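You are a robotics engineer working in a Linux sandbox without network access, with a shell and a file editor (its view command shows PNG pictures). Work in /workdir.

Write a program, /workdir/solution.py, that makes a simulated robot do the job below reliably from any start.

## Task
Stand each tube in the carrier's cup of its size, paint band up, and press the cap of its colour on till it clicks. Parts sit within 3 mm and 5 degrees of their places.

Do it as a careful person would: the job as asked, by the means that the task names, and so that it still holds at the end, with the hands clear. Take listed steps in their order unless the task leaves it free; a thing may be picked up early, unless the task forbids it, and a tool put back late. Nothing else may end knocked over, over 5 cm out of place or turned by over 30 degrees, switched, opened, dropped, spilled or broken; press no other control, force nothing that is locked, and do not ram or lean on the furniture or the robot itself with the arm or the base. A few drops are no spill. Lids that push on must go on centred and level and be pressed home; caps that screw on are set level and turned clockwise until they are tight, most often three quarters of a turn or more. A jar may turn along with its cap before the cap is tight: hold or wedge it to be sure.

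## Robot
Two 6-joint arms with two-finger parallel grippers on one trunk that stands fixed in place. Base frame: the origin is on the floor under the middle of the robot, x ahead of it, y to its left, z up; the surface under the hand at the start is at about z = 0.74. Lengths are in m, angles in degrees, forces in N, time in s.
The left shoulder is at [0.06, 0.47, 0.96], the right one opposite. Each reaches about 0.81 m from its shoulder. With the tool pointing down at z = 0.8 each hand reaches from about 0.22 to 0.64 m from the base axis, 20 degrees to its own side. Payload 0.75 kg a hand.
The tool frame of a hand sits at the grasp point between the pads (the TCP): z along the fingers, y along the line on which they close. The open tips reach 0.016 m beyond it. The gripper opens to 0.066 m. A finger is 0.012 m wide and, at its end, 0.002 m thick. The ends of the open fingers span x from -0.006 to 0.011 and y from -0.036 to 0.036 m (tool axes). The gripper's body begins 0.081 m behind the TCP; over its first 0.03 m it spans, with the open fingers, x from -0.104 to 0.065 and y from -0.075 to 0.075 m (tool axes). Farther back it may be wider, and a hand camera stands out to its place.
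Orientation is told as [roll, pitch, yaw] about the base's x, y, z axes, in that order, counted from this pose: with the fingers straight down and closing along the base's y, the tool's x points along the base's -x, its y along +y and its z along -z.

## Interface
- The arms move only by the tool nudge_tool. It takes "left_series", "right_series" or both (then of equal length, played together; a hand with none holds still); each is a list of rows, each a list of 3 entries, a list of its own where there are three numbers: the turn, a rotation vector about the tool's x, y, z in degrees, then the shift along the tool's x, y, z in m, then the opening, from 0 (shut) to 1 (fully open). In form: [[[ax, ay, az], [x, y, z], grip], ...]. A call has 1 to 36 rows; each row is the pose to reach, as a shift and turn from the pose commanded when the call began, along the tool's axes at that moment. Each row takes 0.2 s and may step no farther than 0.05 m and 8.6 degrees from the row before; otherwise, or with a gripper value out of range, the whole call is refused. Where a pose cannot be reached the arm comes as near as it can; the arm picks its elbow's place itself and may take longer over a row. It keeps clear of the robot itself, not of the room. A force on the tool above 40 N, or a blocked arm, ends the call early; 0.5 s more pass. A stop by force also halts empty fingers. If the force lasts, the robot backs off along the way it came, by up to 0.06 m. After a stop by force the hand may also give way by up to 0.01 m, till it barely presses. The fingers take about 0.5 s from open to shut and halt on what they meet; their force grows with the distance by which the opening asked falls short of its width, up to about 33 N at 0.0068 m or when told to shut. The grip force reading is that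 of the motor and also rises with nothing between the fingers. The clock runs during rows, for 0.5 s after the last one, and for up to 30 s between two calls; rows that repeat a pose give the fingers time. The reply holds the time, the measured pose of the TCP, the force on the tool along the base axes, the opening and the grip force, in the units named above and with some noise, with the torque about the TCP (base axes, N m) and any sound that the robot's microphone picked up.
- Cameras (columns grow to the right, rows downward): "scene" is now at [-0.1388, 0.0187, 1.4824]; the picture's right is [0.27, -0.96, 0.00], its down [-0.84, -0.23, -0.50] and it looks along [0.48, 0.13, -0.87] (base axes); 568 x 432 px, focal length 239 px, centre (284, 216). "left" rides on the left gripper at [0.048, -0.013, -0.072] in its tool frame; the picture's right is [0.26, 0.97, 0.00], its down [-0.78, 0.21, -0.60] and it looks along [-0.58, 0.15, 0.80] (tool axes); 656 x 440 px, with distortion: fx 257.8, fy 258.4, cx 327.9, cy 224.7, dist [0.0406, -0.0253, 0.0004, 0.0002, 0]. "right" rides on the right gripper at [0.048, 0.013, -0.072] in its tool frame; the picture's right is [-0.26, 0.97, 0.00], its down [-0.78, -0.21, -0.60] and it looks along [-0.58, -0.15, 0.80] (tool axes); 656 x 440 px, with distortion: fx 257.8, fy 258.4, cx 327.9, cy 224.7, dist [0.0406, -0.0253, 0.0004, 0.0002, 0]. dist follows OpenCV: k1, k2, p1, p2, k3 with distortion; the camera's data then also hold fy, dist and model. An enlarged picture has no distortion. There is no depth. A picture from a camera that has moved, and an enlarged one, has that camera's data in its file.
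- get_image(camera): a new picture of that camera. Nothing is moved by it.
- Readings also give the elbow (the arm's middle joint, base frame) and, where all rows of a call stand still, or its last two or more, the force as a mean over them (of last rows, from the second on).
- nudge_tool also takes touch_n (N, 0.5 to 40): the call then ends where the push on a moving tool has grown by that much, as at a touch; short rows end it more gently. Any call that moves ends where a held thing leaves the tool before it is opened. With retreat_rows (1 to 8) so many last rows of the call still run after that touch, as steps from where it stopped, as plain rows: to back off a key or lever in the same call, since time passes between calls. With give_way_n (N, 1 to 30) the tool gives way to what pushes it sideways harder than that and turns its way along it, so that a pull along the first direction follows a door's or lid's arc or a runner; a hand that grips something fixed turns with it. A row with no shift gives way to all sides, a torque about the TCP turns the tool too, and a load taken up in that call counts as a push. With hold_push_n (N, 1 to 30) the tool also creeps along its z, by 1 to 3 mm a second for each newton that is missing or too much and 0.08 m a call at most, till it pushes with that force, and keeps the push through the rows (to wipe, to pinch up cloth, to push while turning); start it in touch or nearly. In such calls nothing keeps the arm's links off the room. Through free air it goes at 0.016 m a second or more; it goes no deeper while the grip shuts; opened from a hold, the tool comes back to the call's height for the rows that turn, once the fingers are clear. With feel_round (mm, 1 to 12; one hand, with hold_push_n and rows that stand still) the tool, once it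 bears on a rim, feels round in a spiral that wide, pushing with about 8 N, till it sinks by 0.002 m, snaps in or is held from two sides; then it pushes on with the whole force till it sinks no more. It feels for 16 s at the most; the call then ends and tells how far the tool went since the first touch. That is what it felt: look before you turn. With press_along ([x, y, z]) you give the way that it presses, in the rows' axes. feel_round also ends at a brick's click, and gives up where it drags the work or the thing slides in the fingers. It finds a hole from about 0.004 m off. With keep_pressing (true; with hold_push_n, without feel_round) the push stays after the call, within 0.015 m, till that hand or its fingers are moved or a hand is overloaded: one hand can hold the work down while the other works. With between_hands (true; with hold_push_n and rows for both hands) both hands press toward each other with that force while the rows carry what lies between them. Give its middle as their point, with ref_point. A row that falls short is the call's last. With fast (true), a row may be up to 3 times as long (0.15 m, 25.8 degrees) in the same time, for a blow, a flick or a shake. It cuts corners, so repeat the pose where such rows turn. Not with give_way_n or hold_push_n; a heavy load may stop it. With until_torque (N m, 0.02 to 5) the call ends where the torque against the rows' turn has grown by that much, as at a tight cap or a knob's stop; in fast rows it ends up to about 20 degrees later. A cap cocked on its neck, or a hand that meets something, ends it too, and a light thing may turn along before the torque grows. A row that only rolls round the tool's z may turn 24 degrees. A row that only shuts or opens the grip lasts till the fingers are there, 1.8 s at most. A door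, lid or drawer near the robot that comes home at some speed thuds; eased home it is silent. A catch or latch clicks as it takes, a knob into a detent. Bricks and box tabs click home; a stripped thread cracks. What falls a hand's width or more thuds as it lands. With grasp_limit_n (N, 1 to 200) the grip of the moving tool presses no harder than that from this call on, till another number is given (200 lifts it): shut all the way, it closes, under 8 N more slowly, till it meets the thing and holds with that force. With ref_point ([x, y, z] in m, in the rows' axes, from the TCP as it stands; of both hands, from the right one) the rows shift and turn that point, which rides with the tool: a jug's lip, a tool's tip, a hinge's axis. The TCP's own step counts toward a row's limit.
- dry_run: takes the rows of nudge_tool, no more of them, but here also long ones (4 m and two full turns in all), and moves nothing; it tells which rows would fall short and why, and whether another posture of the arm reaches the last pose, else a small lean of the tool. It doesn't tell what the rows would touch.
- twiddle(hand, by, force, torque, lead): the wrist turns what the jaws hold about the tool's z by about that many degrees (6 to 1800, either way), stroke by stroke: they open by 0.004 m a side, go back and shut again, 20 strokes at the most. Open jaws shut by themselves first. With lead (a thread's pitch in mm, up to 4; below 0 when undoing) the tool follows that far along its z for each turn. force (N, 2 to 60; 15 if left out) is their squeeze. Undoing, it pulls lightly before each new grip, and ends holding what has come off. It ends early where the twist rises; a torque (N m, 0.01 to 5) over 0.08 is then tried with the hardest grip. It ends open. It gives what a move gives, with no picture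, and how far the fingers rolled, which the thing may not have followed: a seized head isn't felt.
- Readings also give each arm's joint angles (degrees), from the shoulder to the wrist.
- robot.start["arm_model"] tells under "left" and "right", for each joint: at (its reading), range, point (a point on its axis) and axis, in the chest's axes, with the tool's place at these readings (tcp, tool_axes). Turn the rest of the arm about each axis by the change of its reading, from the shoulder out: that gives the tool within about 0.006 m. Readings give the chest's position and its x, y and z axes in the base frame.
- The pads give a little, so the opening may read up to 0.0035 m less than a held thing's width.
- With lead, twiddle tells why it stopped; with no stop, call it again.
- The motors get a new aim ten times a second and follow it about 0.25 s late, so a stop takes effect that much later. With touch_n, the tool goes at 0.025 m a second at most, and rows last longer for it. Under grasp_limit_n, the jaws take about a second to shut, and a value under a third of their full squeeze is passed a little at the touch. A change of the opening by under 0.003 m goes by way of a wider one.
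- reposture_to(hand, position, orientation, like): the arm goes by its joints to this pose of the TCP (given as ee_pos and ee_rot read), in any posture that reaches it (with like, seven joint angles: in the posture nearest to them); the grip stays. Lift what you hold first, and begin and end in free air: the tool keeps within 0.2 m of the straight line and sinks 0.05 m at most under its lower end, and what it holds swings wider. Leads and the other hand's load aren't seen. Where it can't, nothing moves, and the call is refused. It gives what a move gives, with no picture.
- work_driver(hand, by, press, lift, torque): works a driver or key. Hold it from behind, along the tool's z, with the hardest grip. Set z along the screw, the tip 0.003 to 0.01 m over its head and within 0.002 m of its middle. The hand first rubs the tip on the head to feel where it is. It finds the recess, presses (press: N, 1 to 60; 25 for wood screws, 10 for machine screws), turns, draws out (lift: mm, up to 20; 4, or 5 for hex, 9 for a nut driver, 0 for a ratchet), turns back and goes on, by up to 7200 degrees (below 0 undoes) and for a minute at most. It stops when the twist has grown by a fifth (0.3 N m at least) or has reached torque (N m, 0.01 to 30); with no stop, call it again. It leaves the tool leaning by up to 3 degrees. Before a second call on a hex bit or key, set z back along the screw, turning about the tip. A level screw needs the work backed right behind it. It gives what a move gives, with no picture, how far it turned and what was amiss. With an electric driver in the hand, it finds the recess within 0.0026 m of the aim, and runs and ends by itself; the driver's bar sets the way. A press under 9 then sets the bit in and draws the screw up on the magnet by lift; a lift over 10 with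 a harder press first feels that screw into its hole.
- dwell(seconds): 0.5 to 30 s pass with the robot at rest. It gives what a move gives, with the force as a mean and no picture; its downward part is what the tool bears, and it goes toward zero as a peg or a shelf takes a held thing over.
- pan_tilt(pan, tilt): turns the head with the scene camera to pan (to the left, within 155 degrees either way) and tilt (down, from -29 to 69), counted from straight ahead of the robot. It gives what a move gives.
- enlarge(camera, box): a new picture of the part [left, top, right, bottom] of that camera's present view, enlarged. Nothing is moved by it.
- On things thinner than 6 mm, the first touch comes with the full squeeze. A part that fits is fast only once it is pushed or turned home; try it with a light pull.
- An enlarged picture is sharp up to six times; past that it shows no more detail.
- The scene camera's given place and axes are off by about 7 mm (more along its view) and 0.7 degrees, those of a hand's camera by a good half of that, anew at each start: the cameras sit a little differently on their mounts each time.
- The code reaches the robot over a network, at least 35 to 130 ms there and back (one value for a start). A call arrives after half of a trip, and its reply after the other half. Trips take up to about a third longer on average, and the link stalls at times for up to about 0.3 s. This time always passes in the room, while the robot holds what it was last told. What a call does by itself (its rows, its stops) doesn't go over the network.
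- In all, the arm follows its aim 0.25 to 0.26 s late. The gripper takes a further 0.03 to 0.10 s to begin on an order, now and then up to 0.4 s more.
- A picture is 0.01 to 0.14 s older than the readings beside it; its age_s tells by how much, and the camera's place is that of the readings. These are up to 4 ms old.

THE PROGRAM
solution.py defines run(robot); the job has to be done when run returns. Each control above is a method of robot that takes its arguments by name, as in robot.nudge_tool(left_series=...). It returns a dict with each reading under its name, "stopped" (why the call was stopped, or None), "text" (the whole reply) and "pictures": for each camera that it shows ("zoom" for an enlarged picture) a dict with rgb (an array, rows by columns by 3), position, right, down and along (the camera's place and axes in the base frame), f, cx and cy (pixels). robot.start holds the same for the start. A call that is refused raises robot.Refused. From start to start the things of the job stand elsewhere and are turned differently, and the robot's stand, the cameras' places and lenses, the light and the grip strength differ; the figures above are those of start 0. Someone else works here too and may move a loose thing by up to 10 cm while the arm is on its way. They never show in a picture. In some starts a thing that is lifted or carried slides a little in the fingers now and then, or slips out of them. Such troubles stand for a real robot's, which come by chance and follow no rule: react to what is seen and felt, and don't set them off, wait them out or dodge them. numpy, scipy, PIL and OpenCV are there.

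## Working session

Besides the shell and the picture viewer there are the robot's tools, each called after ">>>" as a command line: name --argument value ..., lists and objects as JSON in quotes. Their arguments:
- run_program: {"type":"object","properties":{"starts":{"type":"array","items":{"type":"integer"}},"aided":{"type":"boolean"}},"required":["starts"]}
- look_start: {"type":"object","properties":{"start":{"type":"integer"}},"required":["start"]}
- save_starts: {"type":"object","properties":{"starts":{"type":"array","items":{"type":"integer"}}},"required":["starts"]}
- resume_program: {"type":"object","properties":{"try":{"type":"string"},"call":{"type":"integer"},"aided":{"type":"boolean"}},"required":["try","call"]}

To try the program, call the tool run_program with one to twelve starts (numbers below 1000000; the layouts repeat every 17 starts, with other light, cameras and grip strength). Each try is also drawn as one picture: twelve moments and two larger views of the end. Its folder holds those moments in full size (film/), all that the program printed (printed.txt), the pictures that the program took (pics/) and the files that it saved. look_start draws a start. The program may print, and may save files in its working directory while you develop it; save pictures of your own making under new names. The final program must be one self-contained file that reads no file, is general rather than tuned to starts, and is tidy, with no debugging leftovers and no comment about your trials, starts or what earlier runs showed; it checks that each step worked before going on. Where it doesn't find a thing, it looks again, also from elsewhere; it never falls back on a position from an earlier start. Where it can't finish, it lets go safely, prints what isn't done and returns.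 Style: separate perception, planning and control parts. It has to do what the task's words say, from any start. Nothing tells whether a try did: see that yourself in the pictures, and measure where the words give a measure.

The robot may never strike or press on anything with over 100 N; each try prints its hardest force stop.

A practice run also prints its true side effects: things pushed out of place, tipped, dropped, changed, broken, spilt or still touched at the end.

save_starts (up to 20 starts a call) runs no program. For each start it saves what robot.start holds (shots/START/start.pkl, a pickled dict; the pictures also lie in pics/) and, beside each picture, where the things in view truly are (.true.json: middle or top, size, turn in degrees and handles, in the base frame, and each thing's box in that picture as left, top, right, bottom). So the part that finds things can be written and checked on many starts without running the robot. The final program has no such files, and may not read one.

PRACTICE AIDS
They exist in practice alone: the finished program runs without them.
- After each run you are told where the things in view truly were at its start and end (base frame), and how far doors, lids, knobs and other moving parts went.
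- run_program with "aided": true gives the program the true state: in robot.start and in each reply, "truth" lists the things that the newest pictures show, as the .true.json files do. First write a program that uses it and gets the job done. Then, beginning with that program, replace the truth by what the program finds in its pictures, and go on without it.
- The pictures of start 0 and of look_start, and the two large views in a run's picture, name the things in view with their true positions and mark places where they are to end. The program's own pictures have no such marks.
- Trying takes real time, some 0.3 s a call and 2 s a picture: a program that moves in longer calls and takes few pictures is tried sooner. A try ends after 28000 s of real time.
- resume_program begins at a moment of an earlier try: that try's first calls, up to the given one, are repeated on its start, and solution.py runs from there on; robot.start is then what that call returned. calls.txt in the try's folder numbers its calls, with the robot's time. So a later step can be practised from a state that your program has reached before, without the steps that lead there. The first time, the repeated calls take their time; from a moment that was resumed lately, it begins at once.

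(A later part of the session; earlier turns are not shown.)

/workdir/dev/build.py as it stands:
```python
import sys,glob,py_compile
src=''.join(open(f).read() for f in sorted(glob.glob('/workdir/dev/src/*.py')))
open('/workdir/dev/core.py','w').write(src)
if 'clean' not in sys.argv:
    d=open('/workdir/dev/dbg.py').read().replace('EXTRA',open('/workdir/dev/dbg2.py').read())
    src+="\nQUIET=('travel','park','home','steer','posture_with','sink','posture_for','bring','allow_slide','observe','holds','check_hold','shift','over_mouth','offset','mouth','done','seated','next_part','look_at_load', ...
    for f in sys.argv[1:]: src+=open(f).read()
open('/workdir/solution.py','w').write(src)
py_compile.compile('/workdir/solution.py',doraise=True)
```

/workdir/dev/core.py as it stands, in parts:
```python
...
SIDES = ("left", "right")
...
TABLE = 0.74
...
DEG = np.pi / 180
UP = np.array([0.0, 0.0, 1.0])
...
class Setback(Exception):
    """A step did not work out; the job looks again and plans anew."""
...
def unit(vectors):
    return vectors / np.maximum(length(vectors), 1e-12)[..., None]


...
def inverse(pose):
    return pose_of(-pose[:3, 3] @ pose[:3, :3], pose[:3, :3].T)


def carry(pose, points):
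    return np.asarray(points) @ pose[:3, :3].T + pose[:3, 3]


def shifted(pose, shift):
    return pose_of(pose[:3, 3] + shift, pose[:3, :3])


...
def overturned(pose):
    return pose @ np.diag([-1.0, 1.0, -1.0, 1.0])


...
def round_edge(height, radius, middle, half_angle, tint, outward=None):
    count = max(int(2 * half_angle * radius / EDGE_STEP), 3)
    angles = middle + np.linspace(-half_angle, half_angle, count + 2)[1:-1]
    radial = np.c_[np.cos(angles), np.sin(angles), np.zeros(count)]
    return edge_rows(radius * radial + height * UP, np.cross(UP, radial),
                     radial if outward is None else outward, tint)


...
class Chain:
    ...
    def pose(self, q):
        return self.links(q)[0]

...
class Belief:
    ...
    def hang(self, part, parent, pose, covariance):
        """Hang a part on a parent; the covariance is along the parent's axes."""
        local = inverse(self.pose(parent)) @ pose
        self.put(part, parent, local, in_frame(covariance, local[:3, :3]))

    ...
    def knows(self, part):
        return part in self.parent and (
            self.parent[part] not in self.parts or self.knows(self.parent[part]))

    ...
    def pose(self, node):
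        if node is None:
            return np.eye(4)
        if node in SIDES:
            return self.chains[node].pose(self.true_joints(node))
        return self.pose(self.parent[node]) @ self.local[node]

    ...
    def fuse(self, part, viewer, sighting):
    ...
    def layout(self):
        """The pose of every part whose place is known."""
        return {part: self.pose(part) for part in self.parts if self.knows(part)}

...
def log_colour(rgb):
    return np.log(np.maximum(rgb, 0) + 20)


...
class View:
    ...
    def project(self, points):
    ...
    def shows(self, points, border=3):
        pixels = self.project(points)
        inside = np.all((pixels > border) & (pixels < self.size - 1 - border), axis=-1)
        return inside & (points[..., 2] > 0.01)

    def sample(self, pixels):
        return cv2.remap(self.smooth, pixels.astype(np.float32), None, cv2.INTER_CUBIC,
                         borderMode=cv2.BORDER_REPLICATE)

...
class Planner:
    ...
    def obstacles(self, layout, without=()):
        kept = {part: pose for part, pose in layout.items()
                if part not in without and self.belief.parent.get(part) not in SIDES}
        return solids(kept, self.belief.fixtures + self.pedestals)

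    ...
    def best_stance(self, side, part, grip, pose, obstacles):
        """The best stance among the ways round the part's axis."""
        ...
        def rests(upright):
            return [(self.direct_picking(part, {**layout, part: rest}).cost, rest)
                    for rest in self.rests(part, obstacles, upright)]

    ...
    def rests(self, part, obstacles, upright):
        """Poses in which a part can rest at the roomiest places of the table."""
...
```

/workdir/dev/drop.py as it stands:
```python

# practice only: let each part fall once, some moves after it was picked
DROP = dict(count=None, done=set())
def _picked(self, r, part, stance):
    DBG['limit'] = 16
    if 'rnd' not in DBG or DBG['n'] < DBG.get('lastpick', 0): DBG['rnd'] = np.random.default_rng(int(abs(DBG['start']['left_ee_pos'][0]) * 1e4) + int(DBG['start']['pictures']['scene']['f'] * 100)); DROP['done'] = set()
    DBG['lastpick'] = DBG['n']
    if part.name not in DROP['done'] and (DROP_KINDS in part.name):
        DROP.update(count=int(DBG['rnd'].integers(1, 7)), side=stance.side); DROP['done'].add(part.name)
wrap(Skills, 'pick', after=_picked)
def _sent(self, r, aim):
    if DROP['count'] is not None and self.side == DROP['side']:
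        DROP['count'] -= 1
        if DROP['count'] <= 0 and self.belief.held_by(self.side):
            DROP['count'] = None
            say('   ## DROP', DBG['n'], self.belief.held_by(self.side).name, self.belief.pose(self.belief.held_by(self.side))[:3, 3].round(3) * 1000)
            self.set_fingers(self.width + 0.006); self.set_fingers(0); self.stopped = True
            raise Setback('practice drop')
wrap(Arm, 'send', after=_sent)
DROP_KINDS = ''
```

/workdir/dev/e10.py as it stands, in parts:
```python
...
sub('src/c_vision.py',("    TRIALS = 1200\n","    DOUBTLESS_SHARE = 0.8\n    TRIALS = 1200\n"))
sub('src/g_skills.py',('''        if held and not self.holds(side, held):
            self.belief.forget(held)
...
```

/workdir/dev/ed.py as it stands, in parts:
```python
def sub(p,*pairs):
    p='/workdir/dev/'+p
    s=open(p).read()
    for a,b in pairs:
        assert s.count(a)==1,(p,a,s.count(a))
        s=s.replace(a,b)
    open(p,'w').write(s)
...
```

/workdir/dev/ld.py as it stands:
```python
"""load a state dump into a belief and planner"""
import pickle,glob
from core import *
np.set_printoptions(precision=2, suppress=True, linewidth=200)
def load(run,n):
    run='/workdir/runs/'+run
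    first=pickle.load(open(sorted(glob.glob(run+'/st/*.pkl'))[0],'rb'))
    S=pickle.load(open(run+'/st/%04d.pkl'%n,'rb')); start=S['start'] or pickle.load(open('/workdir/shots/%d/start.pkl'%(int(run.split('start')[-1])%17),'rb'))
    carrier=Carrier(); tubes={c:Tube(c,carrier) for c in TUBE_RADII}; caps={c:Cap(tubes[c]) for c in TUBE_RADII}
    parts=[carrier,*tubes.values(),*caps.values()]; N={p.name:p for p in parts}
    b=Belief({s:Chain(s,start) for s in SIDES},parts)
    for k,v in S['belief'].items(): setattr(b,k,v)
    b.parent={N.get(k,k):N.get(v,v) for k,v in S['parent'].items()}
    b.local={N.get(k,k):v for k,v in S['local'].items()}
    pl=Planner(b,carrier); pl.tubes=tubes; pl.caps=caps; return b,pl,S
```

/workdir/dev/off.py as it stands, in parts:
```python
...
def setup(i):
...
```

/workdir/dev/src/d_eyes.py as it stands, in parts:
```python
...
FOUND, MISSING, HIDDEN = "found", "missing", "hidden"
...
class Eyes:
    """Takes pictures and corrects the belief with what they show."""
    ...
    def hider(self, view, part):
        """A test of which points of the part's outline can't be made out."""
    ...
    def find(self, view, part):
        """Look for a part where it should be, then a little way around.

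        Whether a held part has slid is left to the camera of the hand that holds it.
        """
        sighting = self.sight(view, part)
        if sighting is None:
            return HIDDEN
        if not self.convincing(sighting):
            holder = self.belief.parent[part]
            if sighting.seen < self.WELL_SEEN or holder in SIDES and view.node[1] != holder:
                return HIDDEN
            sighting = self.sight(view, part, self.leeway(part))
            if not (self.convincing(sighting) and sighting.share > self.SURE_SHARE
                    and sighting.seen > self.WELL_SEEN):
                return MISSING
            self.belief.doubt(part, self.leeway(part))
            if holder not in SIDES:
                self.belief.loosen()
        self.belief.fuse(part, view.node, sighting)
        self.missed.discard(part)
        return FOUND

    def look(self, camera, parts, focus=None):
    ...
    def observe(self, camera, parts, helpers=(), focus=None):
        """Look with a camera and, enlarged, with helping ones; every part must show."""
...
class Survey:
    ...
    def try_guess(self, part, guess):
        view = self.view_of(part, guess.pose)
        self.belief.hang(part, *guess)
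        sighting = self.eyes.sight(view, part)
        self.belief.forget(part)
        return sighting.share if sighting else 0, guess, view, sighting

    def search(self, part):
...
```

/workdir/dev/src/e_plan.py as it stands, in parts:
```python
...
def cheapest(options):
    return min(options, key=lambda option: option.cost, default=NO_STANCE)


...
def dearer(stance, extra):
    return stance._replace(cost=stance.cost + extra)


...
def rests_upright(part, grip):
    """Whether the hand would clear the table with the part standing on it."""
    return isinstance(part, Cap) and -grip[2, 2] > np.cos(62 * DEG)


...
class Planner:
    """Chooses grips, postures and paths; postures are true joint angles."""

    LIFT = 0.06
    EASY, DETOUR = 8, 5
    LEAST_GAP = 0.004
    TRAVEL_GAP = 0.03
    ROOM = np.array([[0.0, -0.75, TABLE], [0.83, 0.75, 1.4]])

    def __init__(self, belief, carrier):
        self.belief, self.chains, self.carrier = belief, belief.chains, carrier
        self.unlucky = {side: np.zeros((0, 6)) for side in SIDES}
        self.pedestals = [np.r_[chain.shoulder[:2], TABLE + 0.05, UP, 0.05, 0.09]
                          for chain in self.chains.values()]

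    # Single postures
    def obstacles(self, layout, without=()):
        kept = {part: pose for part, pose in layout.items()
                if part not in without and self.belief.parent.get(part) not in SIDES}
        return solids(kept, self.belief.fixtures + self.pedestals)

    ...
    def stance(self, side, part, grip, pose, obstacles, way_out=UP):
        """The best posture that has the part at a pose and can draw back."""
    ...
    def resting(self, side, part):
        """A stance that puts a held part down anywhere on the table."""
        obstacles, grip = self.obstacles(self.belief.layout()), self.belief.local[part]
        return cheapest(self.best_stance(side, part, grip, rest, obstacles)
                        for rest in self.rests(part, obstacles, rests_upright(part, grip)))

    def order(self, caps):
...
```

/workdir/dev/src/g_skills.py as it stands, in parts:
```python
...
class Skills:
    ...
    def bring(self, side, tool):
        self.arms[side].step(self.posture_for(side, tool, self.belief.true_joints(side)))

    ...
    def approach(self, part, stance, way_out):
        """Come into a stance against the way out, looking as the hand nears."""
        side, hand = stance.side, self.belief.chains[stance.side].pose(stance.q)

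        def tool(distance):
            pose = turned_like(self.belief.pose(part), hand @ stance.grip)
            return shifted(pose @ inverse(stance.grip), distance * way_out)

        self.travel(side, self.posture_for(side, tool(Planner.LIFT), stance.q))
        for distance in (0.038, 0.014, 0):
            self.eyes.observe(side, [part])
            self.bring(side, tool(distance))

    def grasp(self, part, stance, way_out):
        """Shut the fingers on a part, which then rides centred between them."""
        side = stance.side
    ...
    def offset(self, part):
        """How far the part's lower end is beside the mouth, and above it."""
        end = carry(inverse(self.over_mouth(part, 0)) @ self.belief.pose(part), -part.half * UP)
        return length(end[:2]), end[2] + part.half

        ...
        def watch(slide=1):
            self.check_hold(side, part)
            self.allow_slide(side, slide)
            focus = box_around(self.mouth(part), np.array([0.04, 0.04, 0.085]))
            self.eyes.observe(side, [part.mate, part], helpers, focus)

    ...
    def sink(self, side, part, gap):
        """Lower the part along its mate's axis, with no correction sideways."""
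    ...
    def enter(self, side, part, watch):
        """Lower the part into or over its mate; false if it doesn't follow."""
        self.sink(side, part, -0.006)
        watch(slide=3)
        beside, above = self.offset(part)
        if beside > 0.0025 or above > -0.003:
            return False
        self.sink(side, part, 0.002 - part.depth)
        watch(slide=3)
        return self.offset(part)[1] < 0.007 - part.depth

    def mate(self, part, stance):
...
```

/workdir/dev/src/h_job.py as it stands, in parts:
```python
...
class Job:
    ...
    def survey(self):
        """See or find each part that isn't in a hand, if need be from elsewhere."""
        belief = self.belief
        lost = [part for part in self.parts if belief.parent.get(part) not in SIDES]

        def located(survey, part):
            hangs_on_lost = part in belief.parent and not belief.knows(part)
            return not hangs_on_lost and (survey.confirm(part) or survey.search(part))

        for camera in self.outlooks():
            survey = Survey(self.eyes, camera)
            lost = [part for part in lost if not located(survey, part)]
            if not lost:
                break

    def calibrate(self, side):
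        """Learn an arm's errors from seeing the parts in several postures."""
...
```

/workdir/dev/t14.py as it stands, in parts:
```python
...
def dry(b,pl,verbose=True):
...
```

View /workdir/v/a.png

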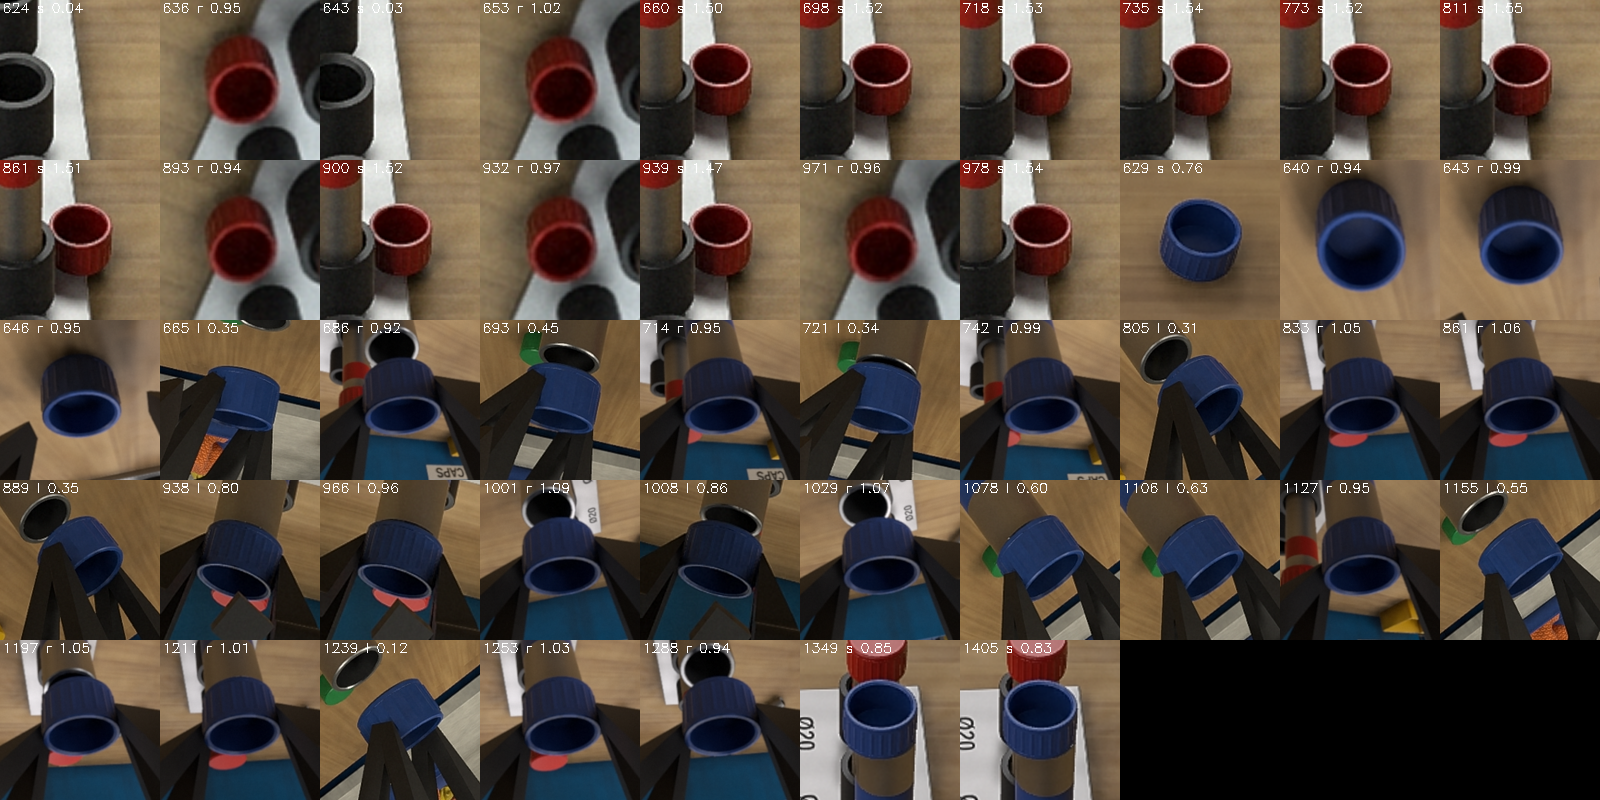

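```bash
cd /workdir/dev; cp -r src src_v3; python3 - <<'E'
from ed import *
sub('src/d_eyes.py',
("""        self.belief.fuse(part, view.node, sighting)
        self.missed.discard(part)
        return FOUND
""","""        self.accept(view, part, sighting)
        return FOUND

    def accept(self, view, part, sighting):
        self.belief.fuse(part, view.node, sighting)
        self.missed.discard(part)
        if isinstance(part, Cap) and self.belief.parent[part] is None:
            if self.reversed(view, part, sighting.pose):
                self.belief.hang(part, None, overturned(self.belief.pose(part)), self.LEEWAY["loose"])

    def reversed(self, view, cap, pose):
        \"\"\"Whether a cap shows the wrong end; the open one is a bright rim round a dark hollow.\"\"\"
        facing_top = unit(inverse(pose)[:3, 3])[2]
        shades = []
        for inset in (0.0015, 0.005):
            ring = round_edge(np.copysign(cap.half, facing_top), cap.radius - inset, 0, np.pi, "black")
            points = carry(pose, ring[:, :3])
            clear = view.shows(points) & ~self.hider(view, cap)(pose, ring)
            if abs(facing_top) < 0.45 or clear.mean() < 0.7:
                return False
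            shades.append(np.median(log_colour(view.sample(view.project(points[clear])[None])).mean(-1)))
        return shades[0] - shades[1] > 0.5 if facing_top > 0 else shades[0] - shades[1] < 0.2
"""),
("""                self.belief.fuse(part, view.node, sighting)
                self.eyes.missed.discard(part)
""","""                self.eyes.accept(view, part, sighting)
"""))
sub('src/e_plan.py',
("""        self.pedestals = [np.r_[chain.shoulder[:2], TABLE + 0.05, UP, 0.05, 0.09]
                          for chain in self.chains.values()]
""",""),
("self.belief.fixtures + self.pedestals","self.belief.fixtures + [self.DECK]"),
("""    ROOM = np.array(""","""    DECK = np.r_[0.185 - 100, 0, TABLE, UP, 0.095, 100]
    ROOM = np.array("""))
E
python3 build.py; cat > t21.py <<'E'
from t14 import *
for i in map(int,sys.argv[1:]):
    t=time.time(); b,pl=setup(i)
    for c in pl.caps.values(): b.local[c]=overturned(b.local[c])
    ok,txt=dry(b,pl); print(i,ok,'%.0fs'%(time.time()-t),txt,flush=True)
E
(python3 t21.py 0 1 2 > /tmp/a.txt &  python3 t14.py 0 1 2 3 4 5 6 7 8 9 10 11 12 13 14 15 16 > /tmp/b.txt; wait); cat /tmp/a.txt /tmp/b.txt
```

```text
0 True 28s gt:L72(1.2)[0.1 72] gc:R145(13.7)>TL55(2.8)[0.5 52] bt:L72(1.5)[0.0 148] bc:R145(13.1)>TL70(2.2)[0.0 52] rt:L72(2.0)[0.1 148] rc:R145(12.9)>TL70(2.5)[0.1 52] yt:L90(3.7)[0.2 148] yc:R145(13.5)>TL70(2.5)[0.0 52]
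1 True 39s gt:L72(1.4)[0.4 72] gc:R145(12.3)>TL90(2.2)[0.1 52] bt:L72(1.5)[0.0 148] bc:R145(12.4)>TR90(2.1)[0.0 52] rt:L72(2.2)[0.1 148] rc:R145(12.4)>TR55(1.5)[0.5 52] yt:L80(3.2)[0.1 148] yc:R145(12.9)>TR55(1.6)[0.5 52]
2 True 36s yt:L80(6.1)[2.1 71] yc:R145(14.3)>TL90(3.2)[0.5 52] rt:L72(2.4)[0.4 148] rc:R145(13.0)>TR90(2.2)[0.0 52] bt:L72(1.6)[0.1 148] bc:R145(12.3)>TR90(2.1)[0.0 52] gt:L72(1.2)[0.1 148] gc:R145(12.0)>TR90(2.1)[0.0 52]
0 True 13s gt:L72(1.2)[0.1 72] gc:R30(0.1)[0.0 52] bt:L72(1.5)[0.0 148] bc:L15(0.9)[0.0 52] rt:L72(2.0)[0.1 148] rc:R40(1.4)[0.8 52] yt:L90(3.7)[0.2 148] yc:L40(1.1)[0.3 52]
1 True 8s gt:L72(1.4)[0.4 72] gc:L48(2.9)[0.4 52] bt:L72(1.5)[0.0 148] bc:R48(1.7)[0.8 52] rt:L72(2.2)[0.1 148] rc:R40(0.8)[0.1 52] yt:L80(3.2)[0.1 148] yc:R30(0.3)[0.0 52]
2 True 7s yt:L80(6.1)[2.1 71] yc:L55(6.9)[1.7 52] rt:L72(2.4)[0.4 148] rc:R48(1.5)[0.6 52] bt:L72(1.6)[0.1 148] bc:R40(0.7)[0.0 52] gt:L72(1.2)[0.1 148] gc:R30(0.3)[0.0 52]
3 True 8s yt:L80(6.4)[3.1 72] yc:R48(2.8)[2.0 52] rt:L80(2.5)[0.1 148] rc:R40(1.1)[0.4 52] bt:L72(1.6)[0.1 148] bc:R30(0.4)[0.1 52] gt:L72(1.2)[0.1 148] gc:R30(0.3)[0.0 52]
4 True 9s gt:L72(9.5)>H72[3.1 72] gc:R55(4.7)[1.9 52] bt:L72(7.0)>H72[0.3 148] bc:R40(0.9)[0.2 52] rt:L72(6.8)>H72[0.0 148] rc:R30(0.3)[0.0 52] yt:L72(7.3)>H72[0.0 148] yc:R30(0.0)[0.0 52]
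5 True 9s gt:L72(3.0)[1.9 71] gc:R40(1.4)[0.7 52] bt:L72(1.9)[0.4 148] bc:L40(0.8)[0.1 52] rt:L72(2.2)[0.3 148] rc:R40(0.9)[0.2 52] yt:L90(3.5)[0.0 148] yc:R40(1.0)[0.3 52]
6 True 13s gt:L72(1.5)[0.4 71] gc:R40(0.6)[0.0 52] bt:L72(1.9)[0.3 148] bc:R40(0.9)[0.2 52] rt:L72(2.2)[0.3 148] rc:R40(1.0)[0.4 52] yt:L80(3.5)[0.1 148] yc:R40(1.1)[0.5 52]
7 True 9s yt:L80(3.8)[0.7 72] yc:R48(1.7)[0.5 52] rt:L72(2.3)[0.4 148] rc:R40(0.8)[0.1 52] bt:L72(1.6)[0.0 148] bc:R30(0.2)[0.0 52] gt:L72(1.2)[0.1 148] gc:R30(0.3)[0.0 52]
8 True 7s yt:L80(8.8)>H80[0.7 71] yc:R48(3.1)[1.9 52] rt:L72(3.1)[1.1 148] rc:R48(1.7)[0.5 52] bt:L72(1.9)[0.4 148] bc:L30(0.7)[0.7 52] gt:L72(1.2)[0.1 148] gc:L30(0.3)[0.0 52]
9 True 8s yt:L80(3.4)[0.0 72] yc:R48(2.5)[1.2 52] rt:L72(2.5)[0.5 148] rc:R40(0.7)[0.1 52] bt:L72(2.3)[0.7 148] bc:R30(0.3)[0.0 52] gt:L72(3.9)[2.8 148] gc:R30(0.3)[0.0 52]
10 True 22s yt:L80(3.8)[0.0 72] yc:R30(6.0)>TL40(0.8)[0.1 52] bt:L72(1.7)[0.2 148] bc:R48(4.0)[2.9 52] rt:L72(2.3)[0.4 148] rc:R30(6.1)>TL40(1.1)[0.4 52] gt:L72(1.5)[0.4 148] gc:R40(0.8)[0.1 52]
11 True 8s yt:L80(10.7)>H72[3.3 71] yc:R55(5.3)[2.0 52] rt:L72(7.1)>H72[0.4 148] rc:R48(1.3)[0.4 52] bt:L72(6.7)>H72[0.1 148] bc:R30(0.4)[0.1 52] gt:L72(6.4)>H72[0.0 148] gc:R30(0.3)[0.0 52]
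12 True 11s rt:L72(2.0)[0.0 72] rc:R30(0.3)[0.0 52] yt:L80(5.9)[1.2 148] yc:R30(0.3)[0.0 52] bt:L72(1.5)[0.0 148] bc:R30(1.5)[1.2 52] gt:L72(1.1)[0.0 148] gc:R48(4.1)[3.4 52]
13 True 7s gt:L72(2.4)[1.3 72] gc:R48(2.5)[1.3 52] bt:L72(1.7)[0.2 148] bc:R40(1.1)[0.4 52] rt:L72(2.2)[0.0 148] rc:R30(0.5)[0.2 52] yt:L80(3.1)[0.0 148] yc:R30(0.3)[0.0 52]
14 True 9s yt:L72(7.2)>H72[0.0 71] yc:R30(0.3)[0.0 52] rt:L72(4.0)[1.9 148] rc:R30(0.4)[0.2 52] bt:L72(2.1)[0.5 148] bc:R30(0.5)[0.2 52] gt:L72(1.1)[0.0 148] gc:R30(0.5)[0.2 52]
15 True 21s yt:L80(3.2)[0.1 72] yc:R30(6.0)>TL40(0.8)[0.1 52] bt:L72(1.6)[0.1 148] bc:L40(0.8)[0.1 52] rt:L72(2.5)[0.3 148] rc:R30(6.4)>TL40(1.0)[0.4 52] gt:L72(1.5)[0.5 148] gc:R30(0.4)[0.1 52]
16 True 7s yt:L72(7.4)>H72[0.4 71] yc:R40(1.0)[0.4 52] rt:L80(7.3)>H72[0.2 148] rc:R40(0.7)[0.1 52] bt:L72(6.8)>H72[0.1 148] bc:R30(0.5)[0.2 52] gt:L72(1.6)[0.4 148] gc:R30(0.4)[0.1 52]
```

```bash
cd /workdir/dev; ls ../runs/024_start35/st | tr '\n' ' '; python3 - <<'E'
from ld import *
import os
n=max(int(f[:4]) for f in os.listdir('/workdir/runs/024_start35/st') if int(f[:4])<=1972)
b,pl,S=load('024_start35',n); cap=pl.caps['blue']; print(n,b.parent[cap],b.local[cap], np.arccos(-b.local[cap][2,2])/DEG)
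ob=pl.obstacles(b.layout())
for up in (True,False):
    R=pl.rests(cap,ob,up); print(len(R),[round(pl.best_stance(b.parent[cap],cap,b.local[cap],r,ob).cost,1) for r in R])
E
```

```text
0000.pkl 0098.pkl 0120.pkl 0128.pkl 0194.pkl 0214.pkl 0222.pkl 0289.pkl 0311.pkl 0355.pkl 0383.pkl 0386.pkl 0453.pkl 0473.pkl 0586.pkl 0645.pkl 0767.pkl 0836.pkl 0947.pkl 1018.pkl 1145.pkl 1217.pkl 1367.pkl 1426.pkl 1545.pkl 1618.pkl 1757.pkl 1817.pkl 1928.pkl 1972.pkl 2022.pkl 2053.pkl 2103.pkl 2153.pkl 2215.pkl 1972 right [[ 0.22 -0.69 -0.69 -0.01]
 [-0.94 -0.34  0.04  0.  ]
 [-0.26  0.64 -0.72 -0.01]
 [ 0.    0.    0.    1.  ]] 43.94247387380784
6 [inf, inf, inf, inf, inf, inf]
24 [inf, inf, inf, inf, inf, inf, inf, inf, inf, inf, inf, inf, inf, inf, inf, inf, inf, inf, inf, inf, inf, inf, inf, inf]
```

```bash
cd /workdir/dev; python3 - <<'E'
from ed import *
sub('src/e_plan.py',
("""        \"\"\"A stance that puts a held part down anywhere on the table.\"\"\"
        obstacles, grip = self.obstacles(self.belief.layout()), self.belief.local[part]
        return cheapest(self.best_stance(side, part, grip, rest, obstacles)
                        for rest in self.rests(part, obstacles, rests_upright(part, grip)))
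""","""        \"\"\"A stance that puts a held part down on the table, or as near to it as can be.\"\"\"
        obstacles, grip = self.obstacles(self.belief.layout()), self.belief.local[part]
        return cheapest(
            dearer(self.best_stance(side, part, grip, shifted(rest, rise * UP), obstacles), 1000 * rise)
            for rest in self.rests(part, obstacles, rests_upright(part, grip))
            for rise in (0, 0.01, 0.025))
"""))
sub('src/g_skills.py',
("""            self.eyes.observe(side, [part])
            self.bring(side, tool(distance))
""","""            self.eyes.observe(side, [part])
            if self.belief.pose(part)[:3, 2] @ (hand @ stance.grip)[:3, 2] < 0:
                raise Setback("the %s lies the other way round" % part.name)
            self.bring(side, tool(distance))
"""),
("""        self.sink(side, part, -0.006)
        watch(slide=3)
        beside, above = self.offset(part)
        if beside > 0.0025 or above > -0.003:
            return False
        self.sink(side, part, 0.002 - part.depth)
        watch(slide=3)
        return self.offset(part)[1] < 0.007 - part.depth
""","""        for _ in range(2):
            self.sink(side, part, -0.006)
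            watch(slide=3)
            beside, above = self.offset(part)
            if beside > 0.0025 or above > 0:
                return False
            if above < -0.003:
                self.sink(side, part, 0.002 - part.depth)
                watch(slide=3)
                break
        return self.offset(part)[1] < 0.007 - part.depth
"""))
sub('src/d_eyes.py',
("""        return sighting.share if sighting else 0, guess, view, sighting
""","""        well_seen = sighting is not None and sighting.seen > Eyes.WELL_SEEN
        return sighting.share if well_seen else 0, guess, view, sighting
"""))
sub('src/h_job.py',
("""        lost = [part for part in self.parts if belief.parent.get(part) not in SIDES]
""","""        lost = [part for part in self.parts if belief.parent.get(part) not in SIDES
                and (belief.knows(part) or self.failures[part] < self.MOST_FAILURES)]
"""),
("""            if not lost:
                break
""","""            if not lost:
                return
        self.failures.update(3 * lost)
"""))
E
sed -i "s/^DROP_KINDS = .*/DROP_KINDS = 'cap'/" drop.py; python3 build.py drop.py
```

```text
(no output)
```

>>> run_program --starts '[35,37,38,40]' --aided true

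```text
start 35: the program crashed; ended at 432 s after 398 calls; force stops 0; side effects: ship cap green is still touched; picture: runs/025_start35/film.png
truly, at the start (base frame, m): tube carrier middle [0.524, 0.045, 0.763], turned 9.0 degrees; yellow banded tube middle [0.49, 0.392, 0.766], turned -90.0 degrees; red banded tube middle [0.49, 0.264, 0.77], turned -90.0 degrees; blue banded tube middle [0.49, 0.456, 0.773], turned -90.0 degrees; green banded tube middle [0.49, 0.328, 0.777], turned -90.0 degrees; end cap middle [0.513, -0.096, 0.75], turned -36.0 degrees; end cap middle [0.433, -0.069, 0.75], turned -14.0 degrees; end cap middle [0.423, -0.214, 0.75], turned 63.0 degrees; end cap middle [0.39, -0.149, 0.75], turned -85.0 degrees
truly, at the end (base frame, m): tube carrier middle [0.524, 0.045, 0.763], turned 9.0 degrees; yellow banded tube middle [0.49, 0.392, 0.766], turned -90.0 degrees; red banded tube middle [0.49, 0.264, 0.77], turned -90.0 degrees; blue banded tube middle [0.49, 0.456, 0.773], turned -90.0 degrees; green banded tube middle [0.627, 0.067, 0.813], turned -141.0 degrees; end cap middle [0.513, -0.096, 0.75], turned -36.0 degrees; end cap middle [0.433, -0.069, 0.75], turned -14.0 degrees; end cap middle [0.423, -0.214, 0.75], turned 63.0 degrees; end cap middle [0.304, 0.543, 1.009], turned -149.0 degrees
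Setback: practice drop
Setback: there is no way to place the green cap as it is held
Setback: there is no way to place the green cap as it is held
Setback: there is no way to place the green cap as it is held
Setback: there is no way to place the green cap as it is held
Setback: there is no way to place the green cap as it is held
Setback: there is no way to place the green cap as it is held
Setback: there is no way to place the green cap as it is held
Setback: there is no way to place the green cap as it is held
Setback: there is no way to put the green cap down
Setback: there is no way to put the green cap down
Setback: there is no way to put the green cap down
Setback: there is no way to put the green cap down
Setback: there is no way to put the green cap down
Setback: there is no way to put the green cap down
Setback: there is no way to put the green cap down
Setback: there is no way to put the green cap down
too many setbacks (practice limit)

start 37: the program crashed; ended at 914 s after 961 calls; force stops 0; side effects: ship cap blue is still touched; picture: runs/025_start37/film.png
truly, at the start (base frame, m): tube carrier middle [0.534, -0.013, 0.763], turned -177.0 degrees; yellow banded tube middle [0.39, 0.342, 0.766], turned -90.0 degrees; red banded tube middle [0.39, 0.214, 0.77], turned -90.0 degrees; blue banded tube middle [0.39, 0.406, 0.773], turned -90.0 degrees; green banded tube middle [0.39, 0.278, 0.777], turned -90.0 degrees; end cap middle [0.365, -0.272, 0.75], turned 3.0 degrees; end cap middle [0.325, 0.089, 0.75], turned 157.0 degrees; end cap middle [0.438, -0.216, 0.75], turned 90.0 degrees; end cap middle [0.468, -0.288, 0.75], turned -145.0 degrees
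truly, at the end (base frame, m): tube carrier middle [0.534, -0.013, 0.763], turned -177.0 degrees; yellow banded tube middle [0.639, -0.014, 0.813], turned 42.0 degrees; red banded tube middle [0.574, -0.017, 0.813], turned -143.0 degrees; blue banded tube middle [0.505, -0.021, 0.813], turned -136.0 degrees; green banded tube middle [0.39, 0.278, 0.777], turned -90.0 degrees; end cap middle [0.767, -0.228, 0.753], turned 148.0 degrees; end cap middle [0.703, -0.172, 0.751], turned -43.0 degrees; end cap middle [0.295, 0.549, 1.01], turned -112.0 degrees; end cap middle [0.468, -0.288, 0.75], turned -145.0 degrees
Setback: practice drop
Setback: there is no way to take the yellow cap to its place
Setback: there is no way to take the yellow cap to its place
Setback: practice drop
Setback: the red cap won't go home
Setback: the left arm was stopped: stopped (left hand): the held thing left the tool; the commanded pose is now the measured one
Setback: practice drop
Setback: there is no way to place the blue cap as it is held
Setback: there is no way to place the blue cap as it is held
Setback: there is no way to place the blue cap as it is held
Setback: there is no way to place the blue cap as it is held
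Setback: there is no way to place the blue cap as it is held
Setback: there is no way to place the blue cap as it is held
Setback: there is no way to place the blue cap as it is held
Setback: there is no way to place the blue cap as it is held
Setback: there is no way to put the blue cap down
Setback: there is no way to put the blue cap down
too many setbacks (practice limit)

start 38: the program crashed; ended at 637 s after 650 calls; force stops 0; side effects: ship cap blue is still touched; picture: runs/025_start38/film.png
truly, at the start (base frame, m): tube carrier middle [0.634, -0.173, 0.763], turned 30.0 degrees; yellow banded tube middle [0.44, 0.292, 0.766], turned -90.0 degrees; red banded tube middle [0.44, 0.164, 0.77], turned -90.0 degrees; blue banded tube middle [0.44, 0.356, 0.773], turned -90.0 degrees; green banded tube middle [0.44, 0.228, 0.777], turned -90.0 degrees; end cap middle [0.685, -0.387, 0.75], turned -52.0 degrees; end cap middle [0.305, -0.207, 0.75], turned 16.0 degrees; end cap middle [0.503, -0.446, 0.75], turned 113.0 degrees; end cap middle [0.366, -0.061, 0.75], turned -9.0 degrees
truly, at the end (base frame, m): tube carrier middle [0.634, -0.172, 0.763], turned 30.0 degrees; yellow banded tube middle [0.44, 0.292, 0.766], turned -90.0 degrees; red banded tube middle [0.44, 0.164, 0.77], turned -90.0 degrees; blue banded tube middle [0.657, -0.152, 0.813], turned 120.0 degrees; green banded tube middle [0.722, -0.116, 0.813], turned 121.0 degrees; end cap middle [0.685, -0.387, 0.75], turned -52.0 degrees; end cap middle [0.305, -0.207, 0.75], turned 16.0 degrees; end cap middle [0.301, 0.552, 1.01], turned -124.0 degrees; end cap middle [0.754, -0.171, 0.755], turned 88.0 degrees
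Setback: practice drop
Setback: there is no way to take the green cap to its place
Setback: there is no way to take the green cap to its place
Setback: the blue cap isn't seen where it was
Setback: practice drop
Setback: there is no way to place the blue cap as it is held
Setback: there is no way to place the blue cap as it is held
Setback: there is no way to place the blue cap as it is held
Setback: there is no way to place the blue cap as it is held
Setback: there is no way to place the blue cap as it is held
Setback: there is no way to place the blue cap as it is held
Setback: there is no way to place the blue cap as it is held
Setback: there is no way to put the blue cap down
Setback: there is no way to put the blue cap down
Setback: there is no way to put the blue cap down
Setback: there is no way to put the blue cap down
Setback: there is no way to put the blue cap down
too many setbacks (practice limit)

start 40: the program crashed; ended at 857 s after 772 calls; force stops 0; side effects: none; picture: runs/025_start40/film.png
truly, at the start (base frame, m): tube carrier middle [0.414, 0.067, 0.763], turned -35.0 degrees; yellow banded tube middle [0.39, 0.342, 0.766], turned -90.0 degrees; red banded tube middle [0.39, 0.214, 0.77], turned -90.0 degrees; blue banded tube middle [0.39, 0.406, 0.773], turned -90.0 degrees; green banded tube middle [0.39, 0.278, 0.777], turned -90.0 degrees; end cap middle [0.271, -0.179, 0.75], turned 100.0 degrees; end cap middle [0.346, -0.147, 0.75], turned -27.0 degrees; end cap middle [0.428, -0.382, 0.75], turned 158.0 degrees; end cap middle [0.329, -0.306, 0.75], turned -39.0 degrees
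truly, at the end (base frame, m): tube carrier middle [0.414, 0.067, 0.763], turned -35.0 degrees; yellow banded tube middle [0.332, 0.132, 0.813], turned 21.0 degrees; red banded tube middle [0.385, 0.095, 0.813], turned -155.0 degrees; blue banded tube middle [0.442, 0.054, 0.813], turned -166.0 degrees; green banded tube middle [0.502, 0.01, 0.813], turned -166.0 degrees; end cap middle [0.35, -0.167, 0.751], turned 22.0 degrees; end cap middle [0.472, -0.233, 0.751], turned 140.0 degrees; end cap middle [0.486, -0.379, 0.751], turned -110.0 degrees; end cap middle [0.314, -0.039, 0.761], turned -105.0 degrees
Setback: practice drop
Setback: there is no way to place the green cap as it is held
Setback: there is no way to place the green cap as it is held
Setback: there is no way to place the green cap as it is held
Setback: there is no way to place the green cap as it is held
Setback: there is no way to place the green cap as it is held
Setback: there is no way to place the green cap as it is held
Setback: there is no way to place the green cap as it is held
Setback: there is no way to place the green cap as it is held
Setback: the green cap isn't seen where it was
Setback: practice drop
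Setback: there is no way to take the blue cap to its place
Setback: there is no way to take the blue cap to its place
Setback: practice drop
Setback: there is no way to take the red cap to its place
Setback: there is no way to take the red cap to its place
Setback: practice drop
too many setbacks (practice limit)
```

```bash
cd /workdir/dev; grep -n -A45 "DROP" ../runs/025_start35/out.txt | grep -v "found n.*scene" | cut -c1-190 | head -90; python3 - <<'E'
from ld import *
import os
for run,col in (('025_start35','green'),('025_start37','blue'),('025_start38','blue'),('025_start40','green')):
  for f in sorted(os.listdir('/workdir/runs/%s/st'%run)):
    b,pl,S=load(run,int(f[:4])); cap=pl.caps[col]
    if b.parent.get(cap) in SIDES: 
        L=b.local[cap]; print(run,f,b.parent[cap],L[:3,3]*1000,L[:3,2], 'slant',np.arctan2(-L[0,2],-L[2,2])/DEG)
E
```

```text
181:   ## DROP 210 green cap [625.  76. 912.]
182-212 [179s cpu 27] note green cap practice drop
183-212 [179s cpu 27] take_stock
184-212 [179s cpu 27] back_off left
185-215 [181s cpu 27] back_off right
186-215 [181s cpu 27] survey
187-     228 scene carrier found n 432 share 0.97 sur 0.3 innov [-0.25 -0.03  0.37] err [-5.36  1.45  0.02] tilt 0/0.2
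188-     229 scene yellow tube found n 212 share 0.86 sur 4.1 innov [ 0.63 -0.49 -1.72] err [-5.7   3.84 -1.69] tilt 90/90.1
189-     230 scene red tube found n 236 share 0.88 sur 1.3 innov [ 0.58  0.   -0.69] err [-6.01  2.92 -1.29] tilt 90/90.0
190-     229 scene blue tube found n 260 share 0.87 sur 0.4 innov [ 0.24  0.13 -0.15] err [-6.12  4.35 -1.45] tilt 90/89.6
191-     231 scene green tube found n 221 share 0.92 sur 1.6 innov [-0.51 -0.21  0.76] err [-5.83  1.85  0.17] tilt 0/0.3
192-     228 scene yellow cap found n 58 share 0.93 sur 0.4 innov [-0.06  0.01 -0.04] err [-5.78  0.67  0.31] tilt 0/0.1
193-     228 scene red cap found n 65 share 0.98 sur 0.7 innov [-0.07  0.07 -0.06] err [-6.47  0.69  0.16] tilt 0/0.0
194-     232 scene blue cap found n 73 share 0.95 sur 0.5 innov [-0.06  0.02 -0.05] err [-6.16 -0.27  0.3 ] tilt 0/0.1
195-   search green cap True [681.63 179.39 750.3 ] err [-5.37  2.39 -0.7 ] tilt 180/180.0
196-     231 scene green cap found n 81 share 1.00 sur 0.3 innov [ 0.16  0.05 -0.17] err [-5.19  2.44 -0.87] tilt 180/179.7
197-234 [195s cpu 32] advance green cap
198-234 [195s cpu 32] fetch green cap
199-234 [197s cpu 34] pick green cap 
200-234 [197s cpu 34] grasp green cap  
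201-     244 left green cap found n 69 share 0.96 sur 0.3 innov [-0.97 -0.81 -0.49] err [-5.75  2.31 -0.37] tilt 180/179.7
202-      step 245 miss [0.59 0.69 1.28] turn [ 0.1   0.03 -0.12] F [0.5, -0.1, 1.1]
203-     247 left green cap found n 77 share 0.96 sur 1.1 innov [ 0.4   0.28 -0.11] err [-5.25  2.42 -0.8 ] tilt 180/179.8
204-      step 248 miss [0.02 0.61 0.09] turn [ 0.01  0.   -0.14] F [-6.7, 3.3, 2.4]
205-     250 left green cap found n 71 share 0.89 sur 0.9 innov [-0.34 -0.09 -0.12] err [-5.65  2.4  -0.47] tilt 180/179.7
206-      step 251 miss [-0.31  0.31 -1.05] turn [ 0.03  0.1  -0.2 ] F [-6.5, 3.4, 2.3]
207-     256 left green cap found n 54 share 0.91 sur 0.5 innov [ 0.19 -0.43  0.39] err [-5.08  3.27  1.18] tilt 180/179.6
208-256 [212s cpu 35] advance green cap
209-256 [212s cpu 35] deliver left green cap
210-256 [214s cpu 37] note green cap there is no way to place the green cap as it is held
211-256 [214s cpu 37] take_stock
212-256 [214s cpu 37] back_off left
213-257 [216s cpu 37] back_off right
214-257 [216s cpu 37] survey
215-     268 scene carrier found n 432 share 0.97 sur 0.7 innov [-1.25 -0.05  1.49] err [-5.46  1.49  0.03] tilt 0/0.2
216-     269 scene yellow tube found n 212 share 0.87 sur 1.4 innov [ 0.43  0.02 -0.68] err [-5.7   4.08 -1.89] tilt 90/90.1
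217-     270 scene red tube found n 236 share 0.89 sur 0.9 innov [ 0.25  0.01 -0.37] err [-6.08  2.91 -1.32] tilt 90/90.0
218-     269 scene blue tube found n 260 share 0.86 sur 0.4 innov [ 0.22  0.14 -0.18] err [-6.19  4.32 -1.52] tilt 90/89.6
219-     271 scene green tube found n 221 share 0.94 sur 1.1 innov [-0.39 -0.13  0.45] err [-5.86  1.88  0.22] tilt 0/0.3
220-     268 scene yellow cap found n 58 share 0.91 sur 0.2 innov [-0.01  0.01 -0.05] err [-5.8   0.72  0.31] tilt 0/0.1
221-     268 scene red cap found n 65 share 1.00 sur 0.3 innov [-0.04  0.04 -0.04] err [-6.49  0.75  0.16] tilt 0/0.0
222-     272 scene blue cap found n 73 share 0.93 sur 0.3 innov [-0.06  0.   -0.01] err [-6.17 -0.2   0.29] tilt 0/0.1
223-272 [233s cpu 42] advance green cap
224-272 [233s cpu 42] deliver left green cap
225-272 [235s cpu 44] note green cap there is no way to place the green cap as it is held
226-272 [235s cpu 44] take_stock
025_start35 0190.pkl left [5.24 0.16 8.88] [-0.63 -0.   -0.78] slant 38.70706272315344
025_start35 0212.pkl left [5.09 0.1  9.11] [-0.63 -0.01 -0.78] slant 38.86654308686724
025_start35 0256.pkl left [1.55 0.06 9.62] [-0.57  0.    0.82] slant 145.0993718259698
025_start35 0272.pkl left [1.55 0.05 9.63] [-0.57  0.    0.82] slant 145.0960740035331
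025_start35 0281.pkl left [1.56 0.05 9.64] [-0.57  0.    0.82] slant 145.09392201061527
025_start35 0290.pkl left [1.56 0.05 9.65] [-0.57  0.    0.82] slant 145.0922801052076
025_start35 0299.pkl left [1.56 0.05 9.66] [-0.57  0.    0.82] slant 145.090969933217
025_start35 0308.pkl left [1.56 0.05 9.66] [-0.57  0.    0.82] slant 145.08992411233788
025_start35 0317.pkl left [1.56 0.05 9.66] [-0.57  0.    0.82] slant 145.08900784284364
025_start35 0326.pkl left [1.56 0.05 9.67] [-0.57  0.    0.82] slant 145.08817626292898
025_start35 0335.pkl left [1.56 0.05 9.67] [-0.57  0.    0.82] slant 145.08755101843045
025_start35 0344.pkl left [1.56 0.05 9.67] [-0.57  0.    0.82] slant 145.08694060595076
025_start35 0353.pkl left [1.56 0.05 9.67] [-0.57  0.    0.82] slant 145.08636620593728
025_start35 0362.pkl left [1.56 0.05 9.68] [-0.57  0.    0.82] slant 145.08578698881416
025_start35 0371.pkl left [1.56 0.05 9.68] [-0.57  0.    0.82] slant 145.08517091528782
025_start35 0380.pkl left [1.56 0.05 9.68] [-0.57  0.    0.82] slant 145.08463878159841
025_start35 0389.pkl left [1.56 0.05 9.68] [-0.57  0.    0.82] slant 145.08410377000098
025_start35 0398.pkl left [1.56 0.05 9.68] [-0.57  0.    0.82] slant 145.0836211812509
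025_start37 0826.pkl right [ 1.99 -0.16  8.74] [-0.49  0.   -0.87] slant 29.0791401664501
025_start37 0830.pkl right [ 1.99 -0.16  8.74] [-0.49  0.   -0.87] slant 29.0791401664501
025_start37 0872.pkl left [ 0.93  0.05 10.06] [-0.57 -0.    0.82] slant 144.965492569676
025_start37 0889.pkl left [ 0.93  0.05 10.05] [-0.57 -0.    0.82] slant 144.96612353390566
025_start37 0898.pkl left [ 0.92  0.05 10.05] [-0.57 -0.    0.82] slant 144.9664865712916
025_start37 0907.pkl left [ 0.92  0.05 10.05] [-0.57 -0.    0.82] slant 144.96687909079733
025_start37 0916.pkl left [ 0.92  0.05 10.05] [-0.57 -0.    0.82] slant 144.96719023709846
025_start37 0925.pkl left [ 0.92  0.05 10.05] [-0.57 -0.    0.82] slant 144.96757999782773
025_start37 0934.pkl left [ 0.92  0.05 10.05] [-0.57 -0.    0.82] slant 144.9678622150823
025_start37 0943.pkl left [ 0.92  0.05 10.05] [-0.57 -0.    0.82] slant 144.96820470434835
025_start37 0952.pkl left [ 0.92  0.05 10.05] [-0.57 -0.    0.82] slant 144.96848969382788
025_start37 0961.pkl left [ 0.92  0.05 10.05] [-0.57 -0.    0.82] slant 144.96874255749705
025_start38 0487.pkl right [ 3.54 -0.05 10.01] [-0.74 -0.   -0.67] slant 47.60084343020673
025_start38 0493.pkl right [ 3.54 -0.05 10.01] [-0.74 -0.   -0.67] slant 47.60084343020673
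025_start38 0533.pkl left [1.65 0.02 9.87] [-0.57 -0.    0.82] slant 145.08084284362155
025_start38 0550.pkl left [1.65 0.02 9.88] [-0.57 -0.    0.82] slant 145.08047301577204
025_start38 0560.pkl left [1.65 0.02 9.88] [-0.57 -0.    0.82] slant 145.08011557441048
025_start38 0570.pkl left [1.65 0.02 9.89] [-0.57 -0.    0.82] slant 145.07971521111767
025_start38 0580.pkl left [1.65 0.02 9.89] [-0.57 -0.    0.82] slant 145.07936241746057
025_start38 0590.pkl left [1.65 0.02 9.89] [-0.57 -0.    0.82] slant 145.07911611502138
025_start38 0600.pkl left [1.65 0.02 9.89] [-0.57 -0.    0.82] slant 145.078938471345
025_start38 0610.pkl left [1.65 0.02 9.9 ] [-0.57 -0.    0.82] slant 145.07875777024722
025_start38 0620.pkl left [1.65 0.02 9.9 ] [-0.57 -0.    0.82] slant 145.07859171240534
025_start38 0630.pkl left [1.65 0.02 9.9 ] [-0.57 -0.    0.82] slant 145.07838169922323
025_start38 0640.pkl left [1.65 0.02 9.9 ] [-0.57 -0.    0.82] slant 145.07828721165436
025_start38 0650.pkl left [1.65 0.02 9.9 ] [-0.57 -0.    0.82] slant 145.0781707877854
025_start40 0199.pkl right [ 2.96 -0.41  9.88] [-0.63  0.   -0.78] slant 38.70163368548705
025_start40 0206.pkl right [ 2.96 -0.41  9.88] [-0.63  0.   -0.78] slant 38.70163368548705
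025_start40 0241.pkl left [2.85 0.03 9.45] [-0.57 -0.    0.82] slant 144.95888650379993
025_start40 0254.pkl left [2.85 0.03 9.43] [-0.57 -0.    0.82] slant 144.958201211911
025_start40 0263.pkl left [2.85 0.03 9.41] [-0.57 -0.    0.82] slant 144.9579216081688
025_start40 0272.pkl left [2.85 0.04 9.4 ] [-0.57 -0.    0.82] slant 144.95772505932462
025_start40 0281.pkl left [2.86 0.04 9.39] [-0.57 -0.    0.82] slant 144.95763825994274
025_start40 0290.pkl left [2.86 0.04 9.38] [-0.57 -0.    0.82] slant 144.95756329982586
025_start40 0299.pkl left [2.86 0.04 9.37] [-0.57 -0.    0.82] slant 144.957460433958
025_start40 0308.pkl left [2.86 0.04 9.36] [-0.57 -0.    0.82] slant 144.95744351323333
025_start40 0317.pkl left [2.86 0.04 9.36] [-0.57 -0.    0.82] slant 144.95743149669377
```

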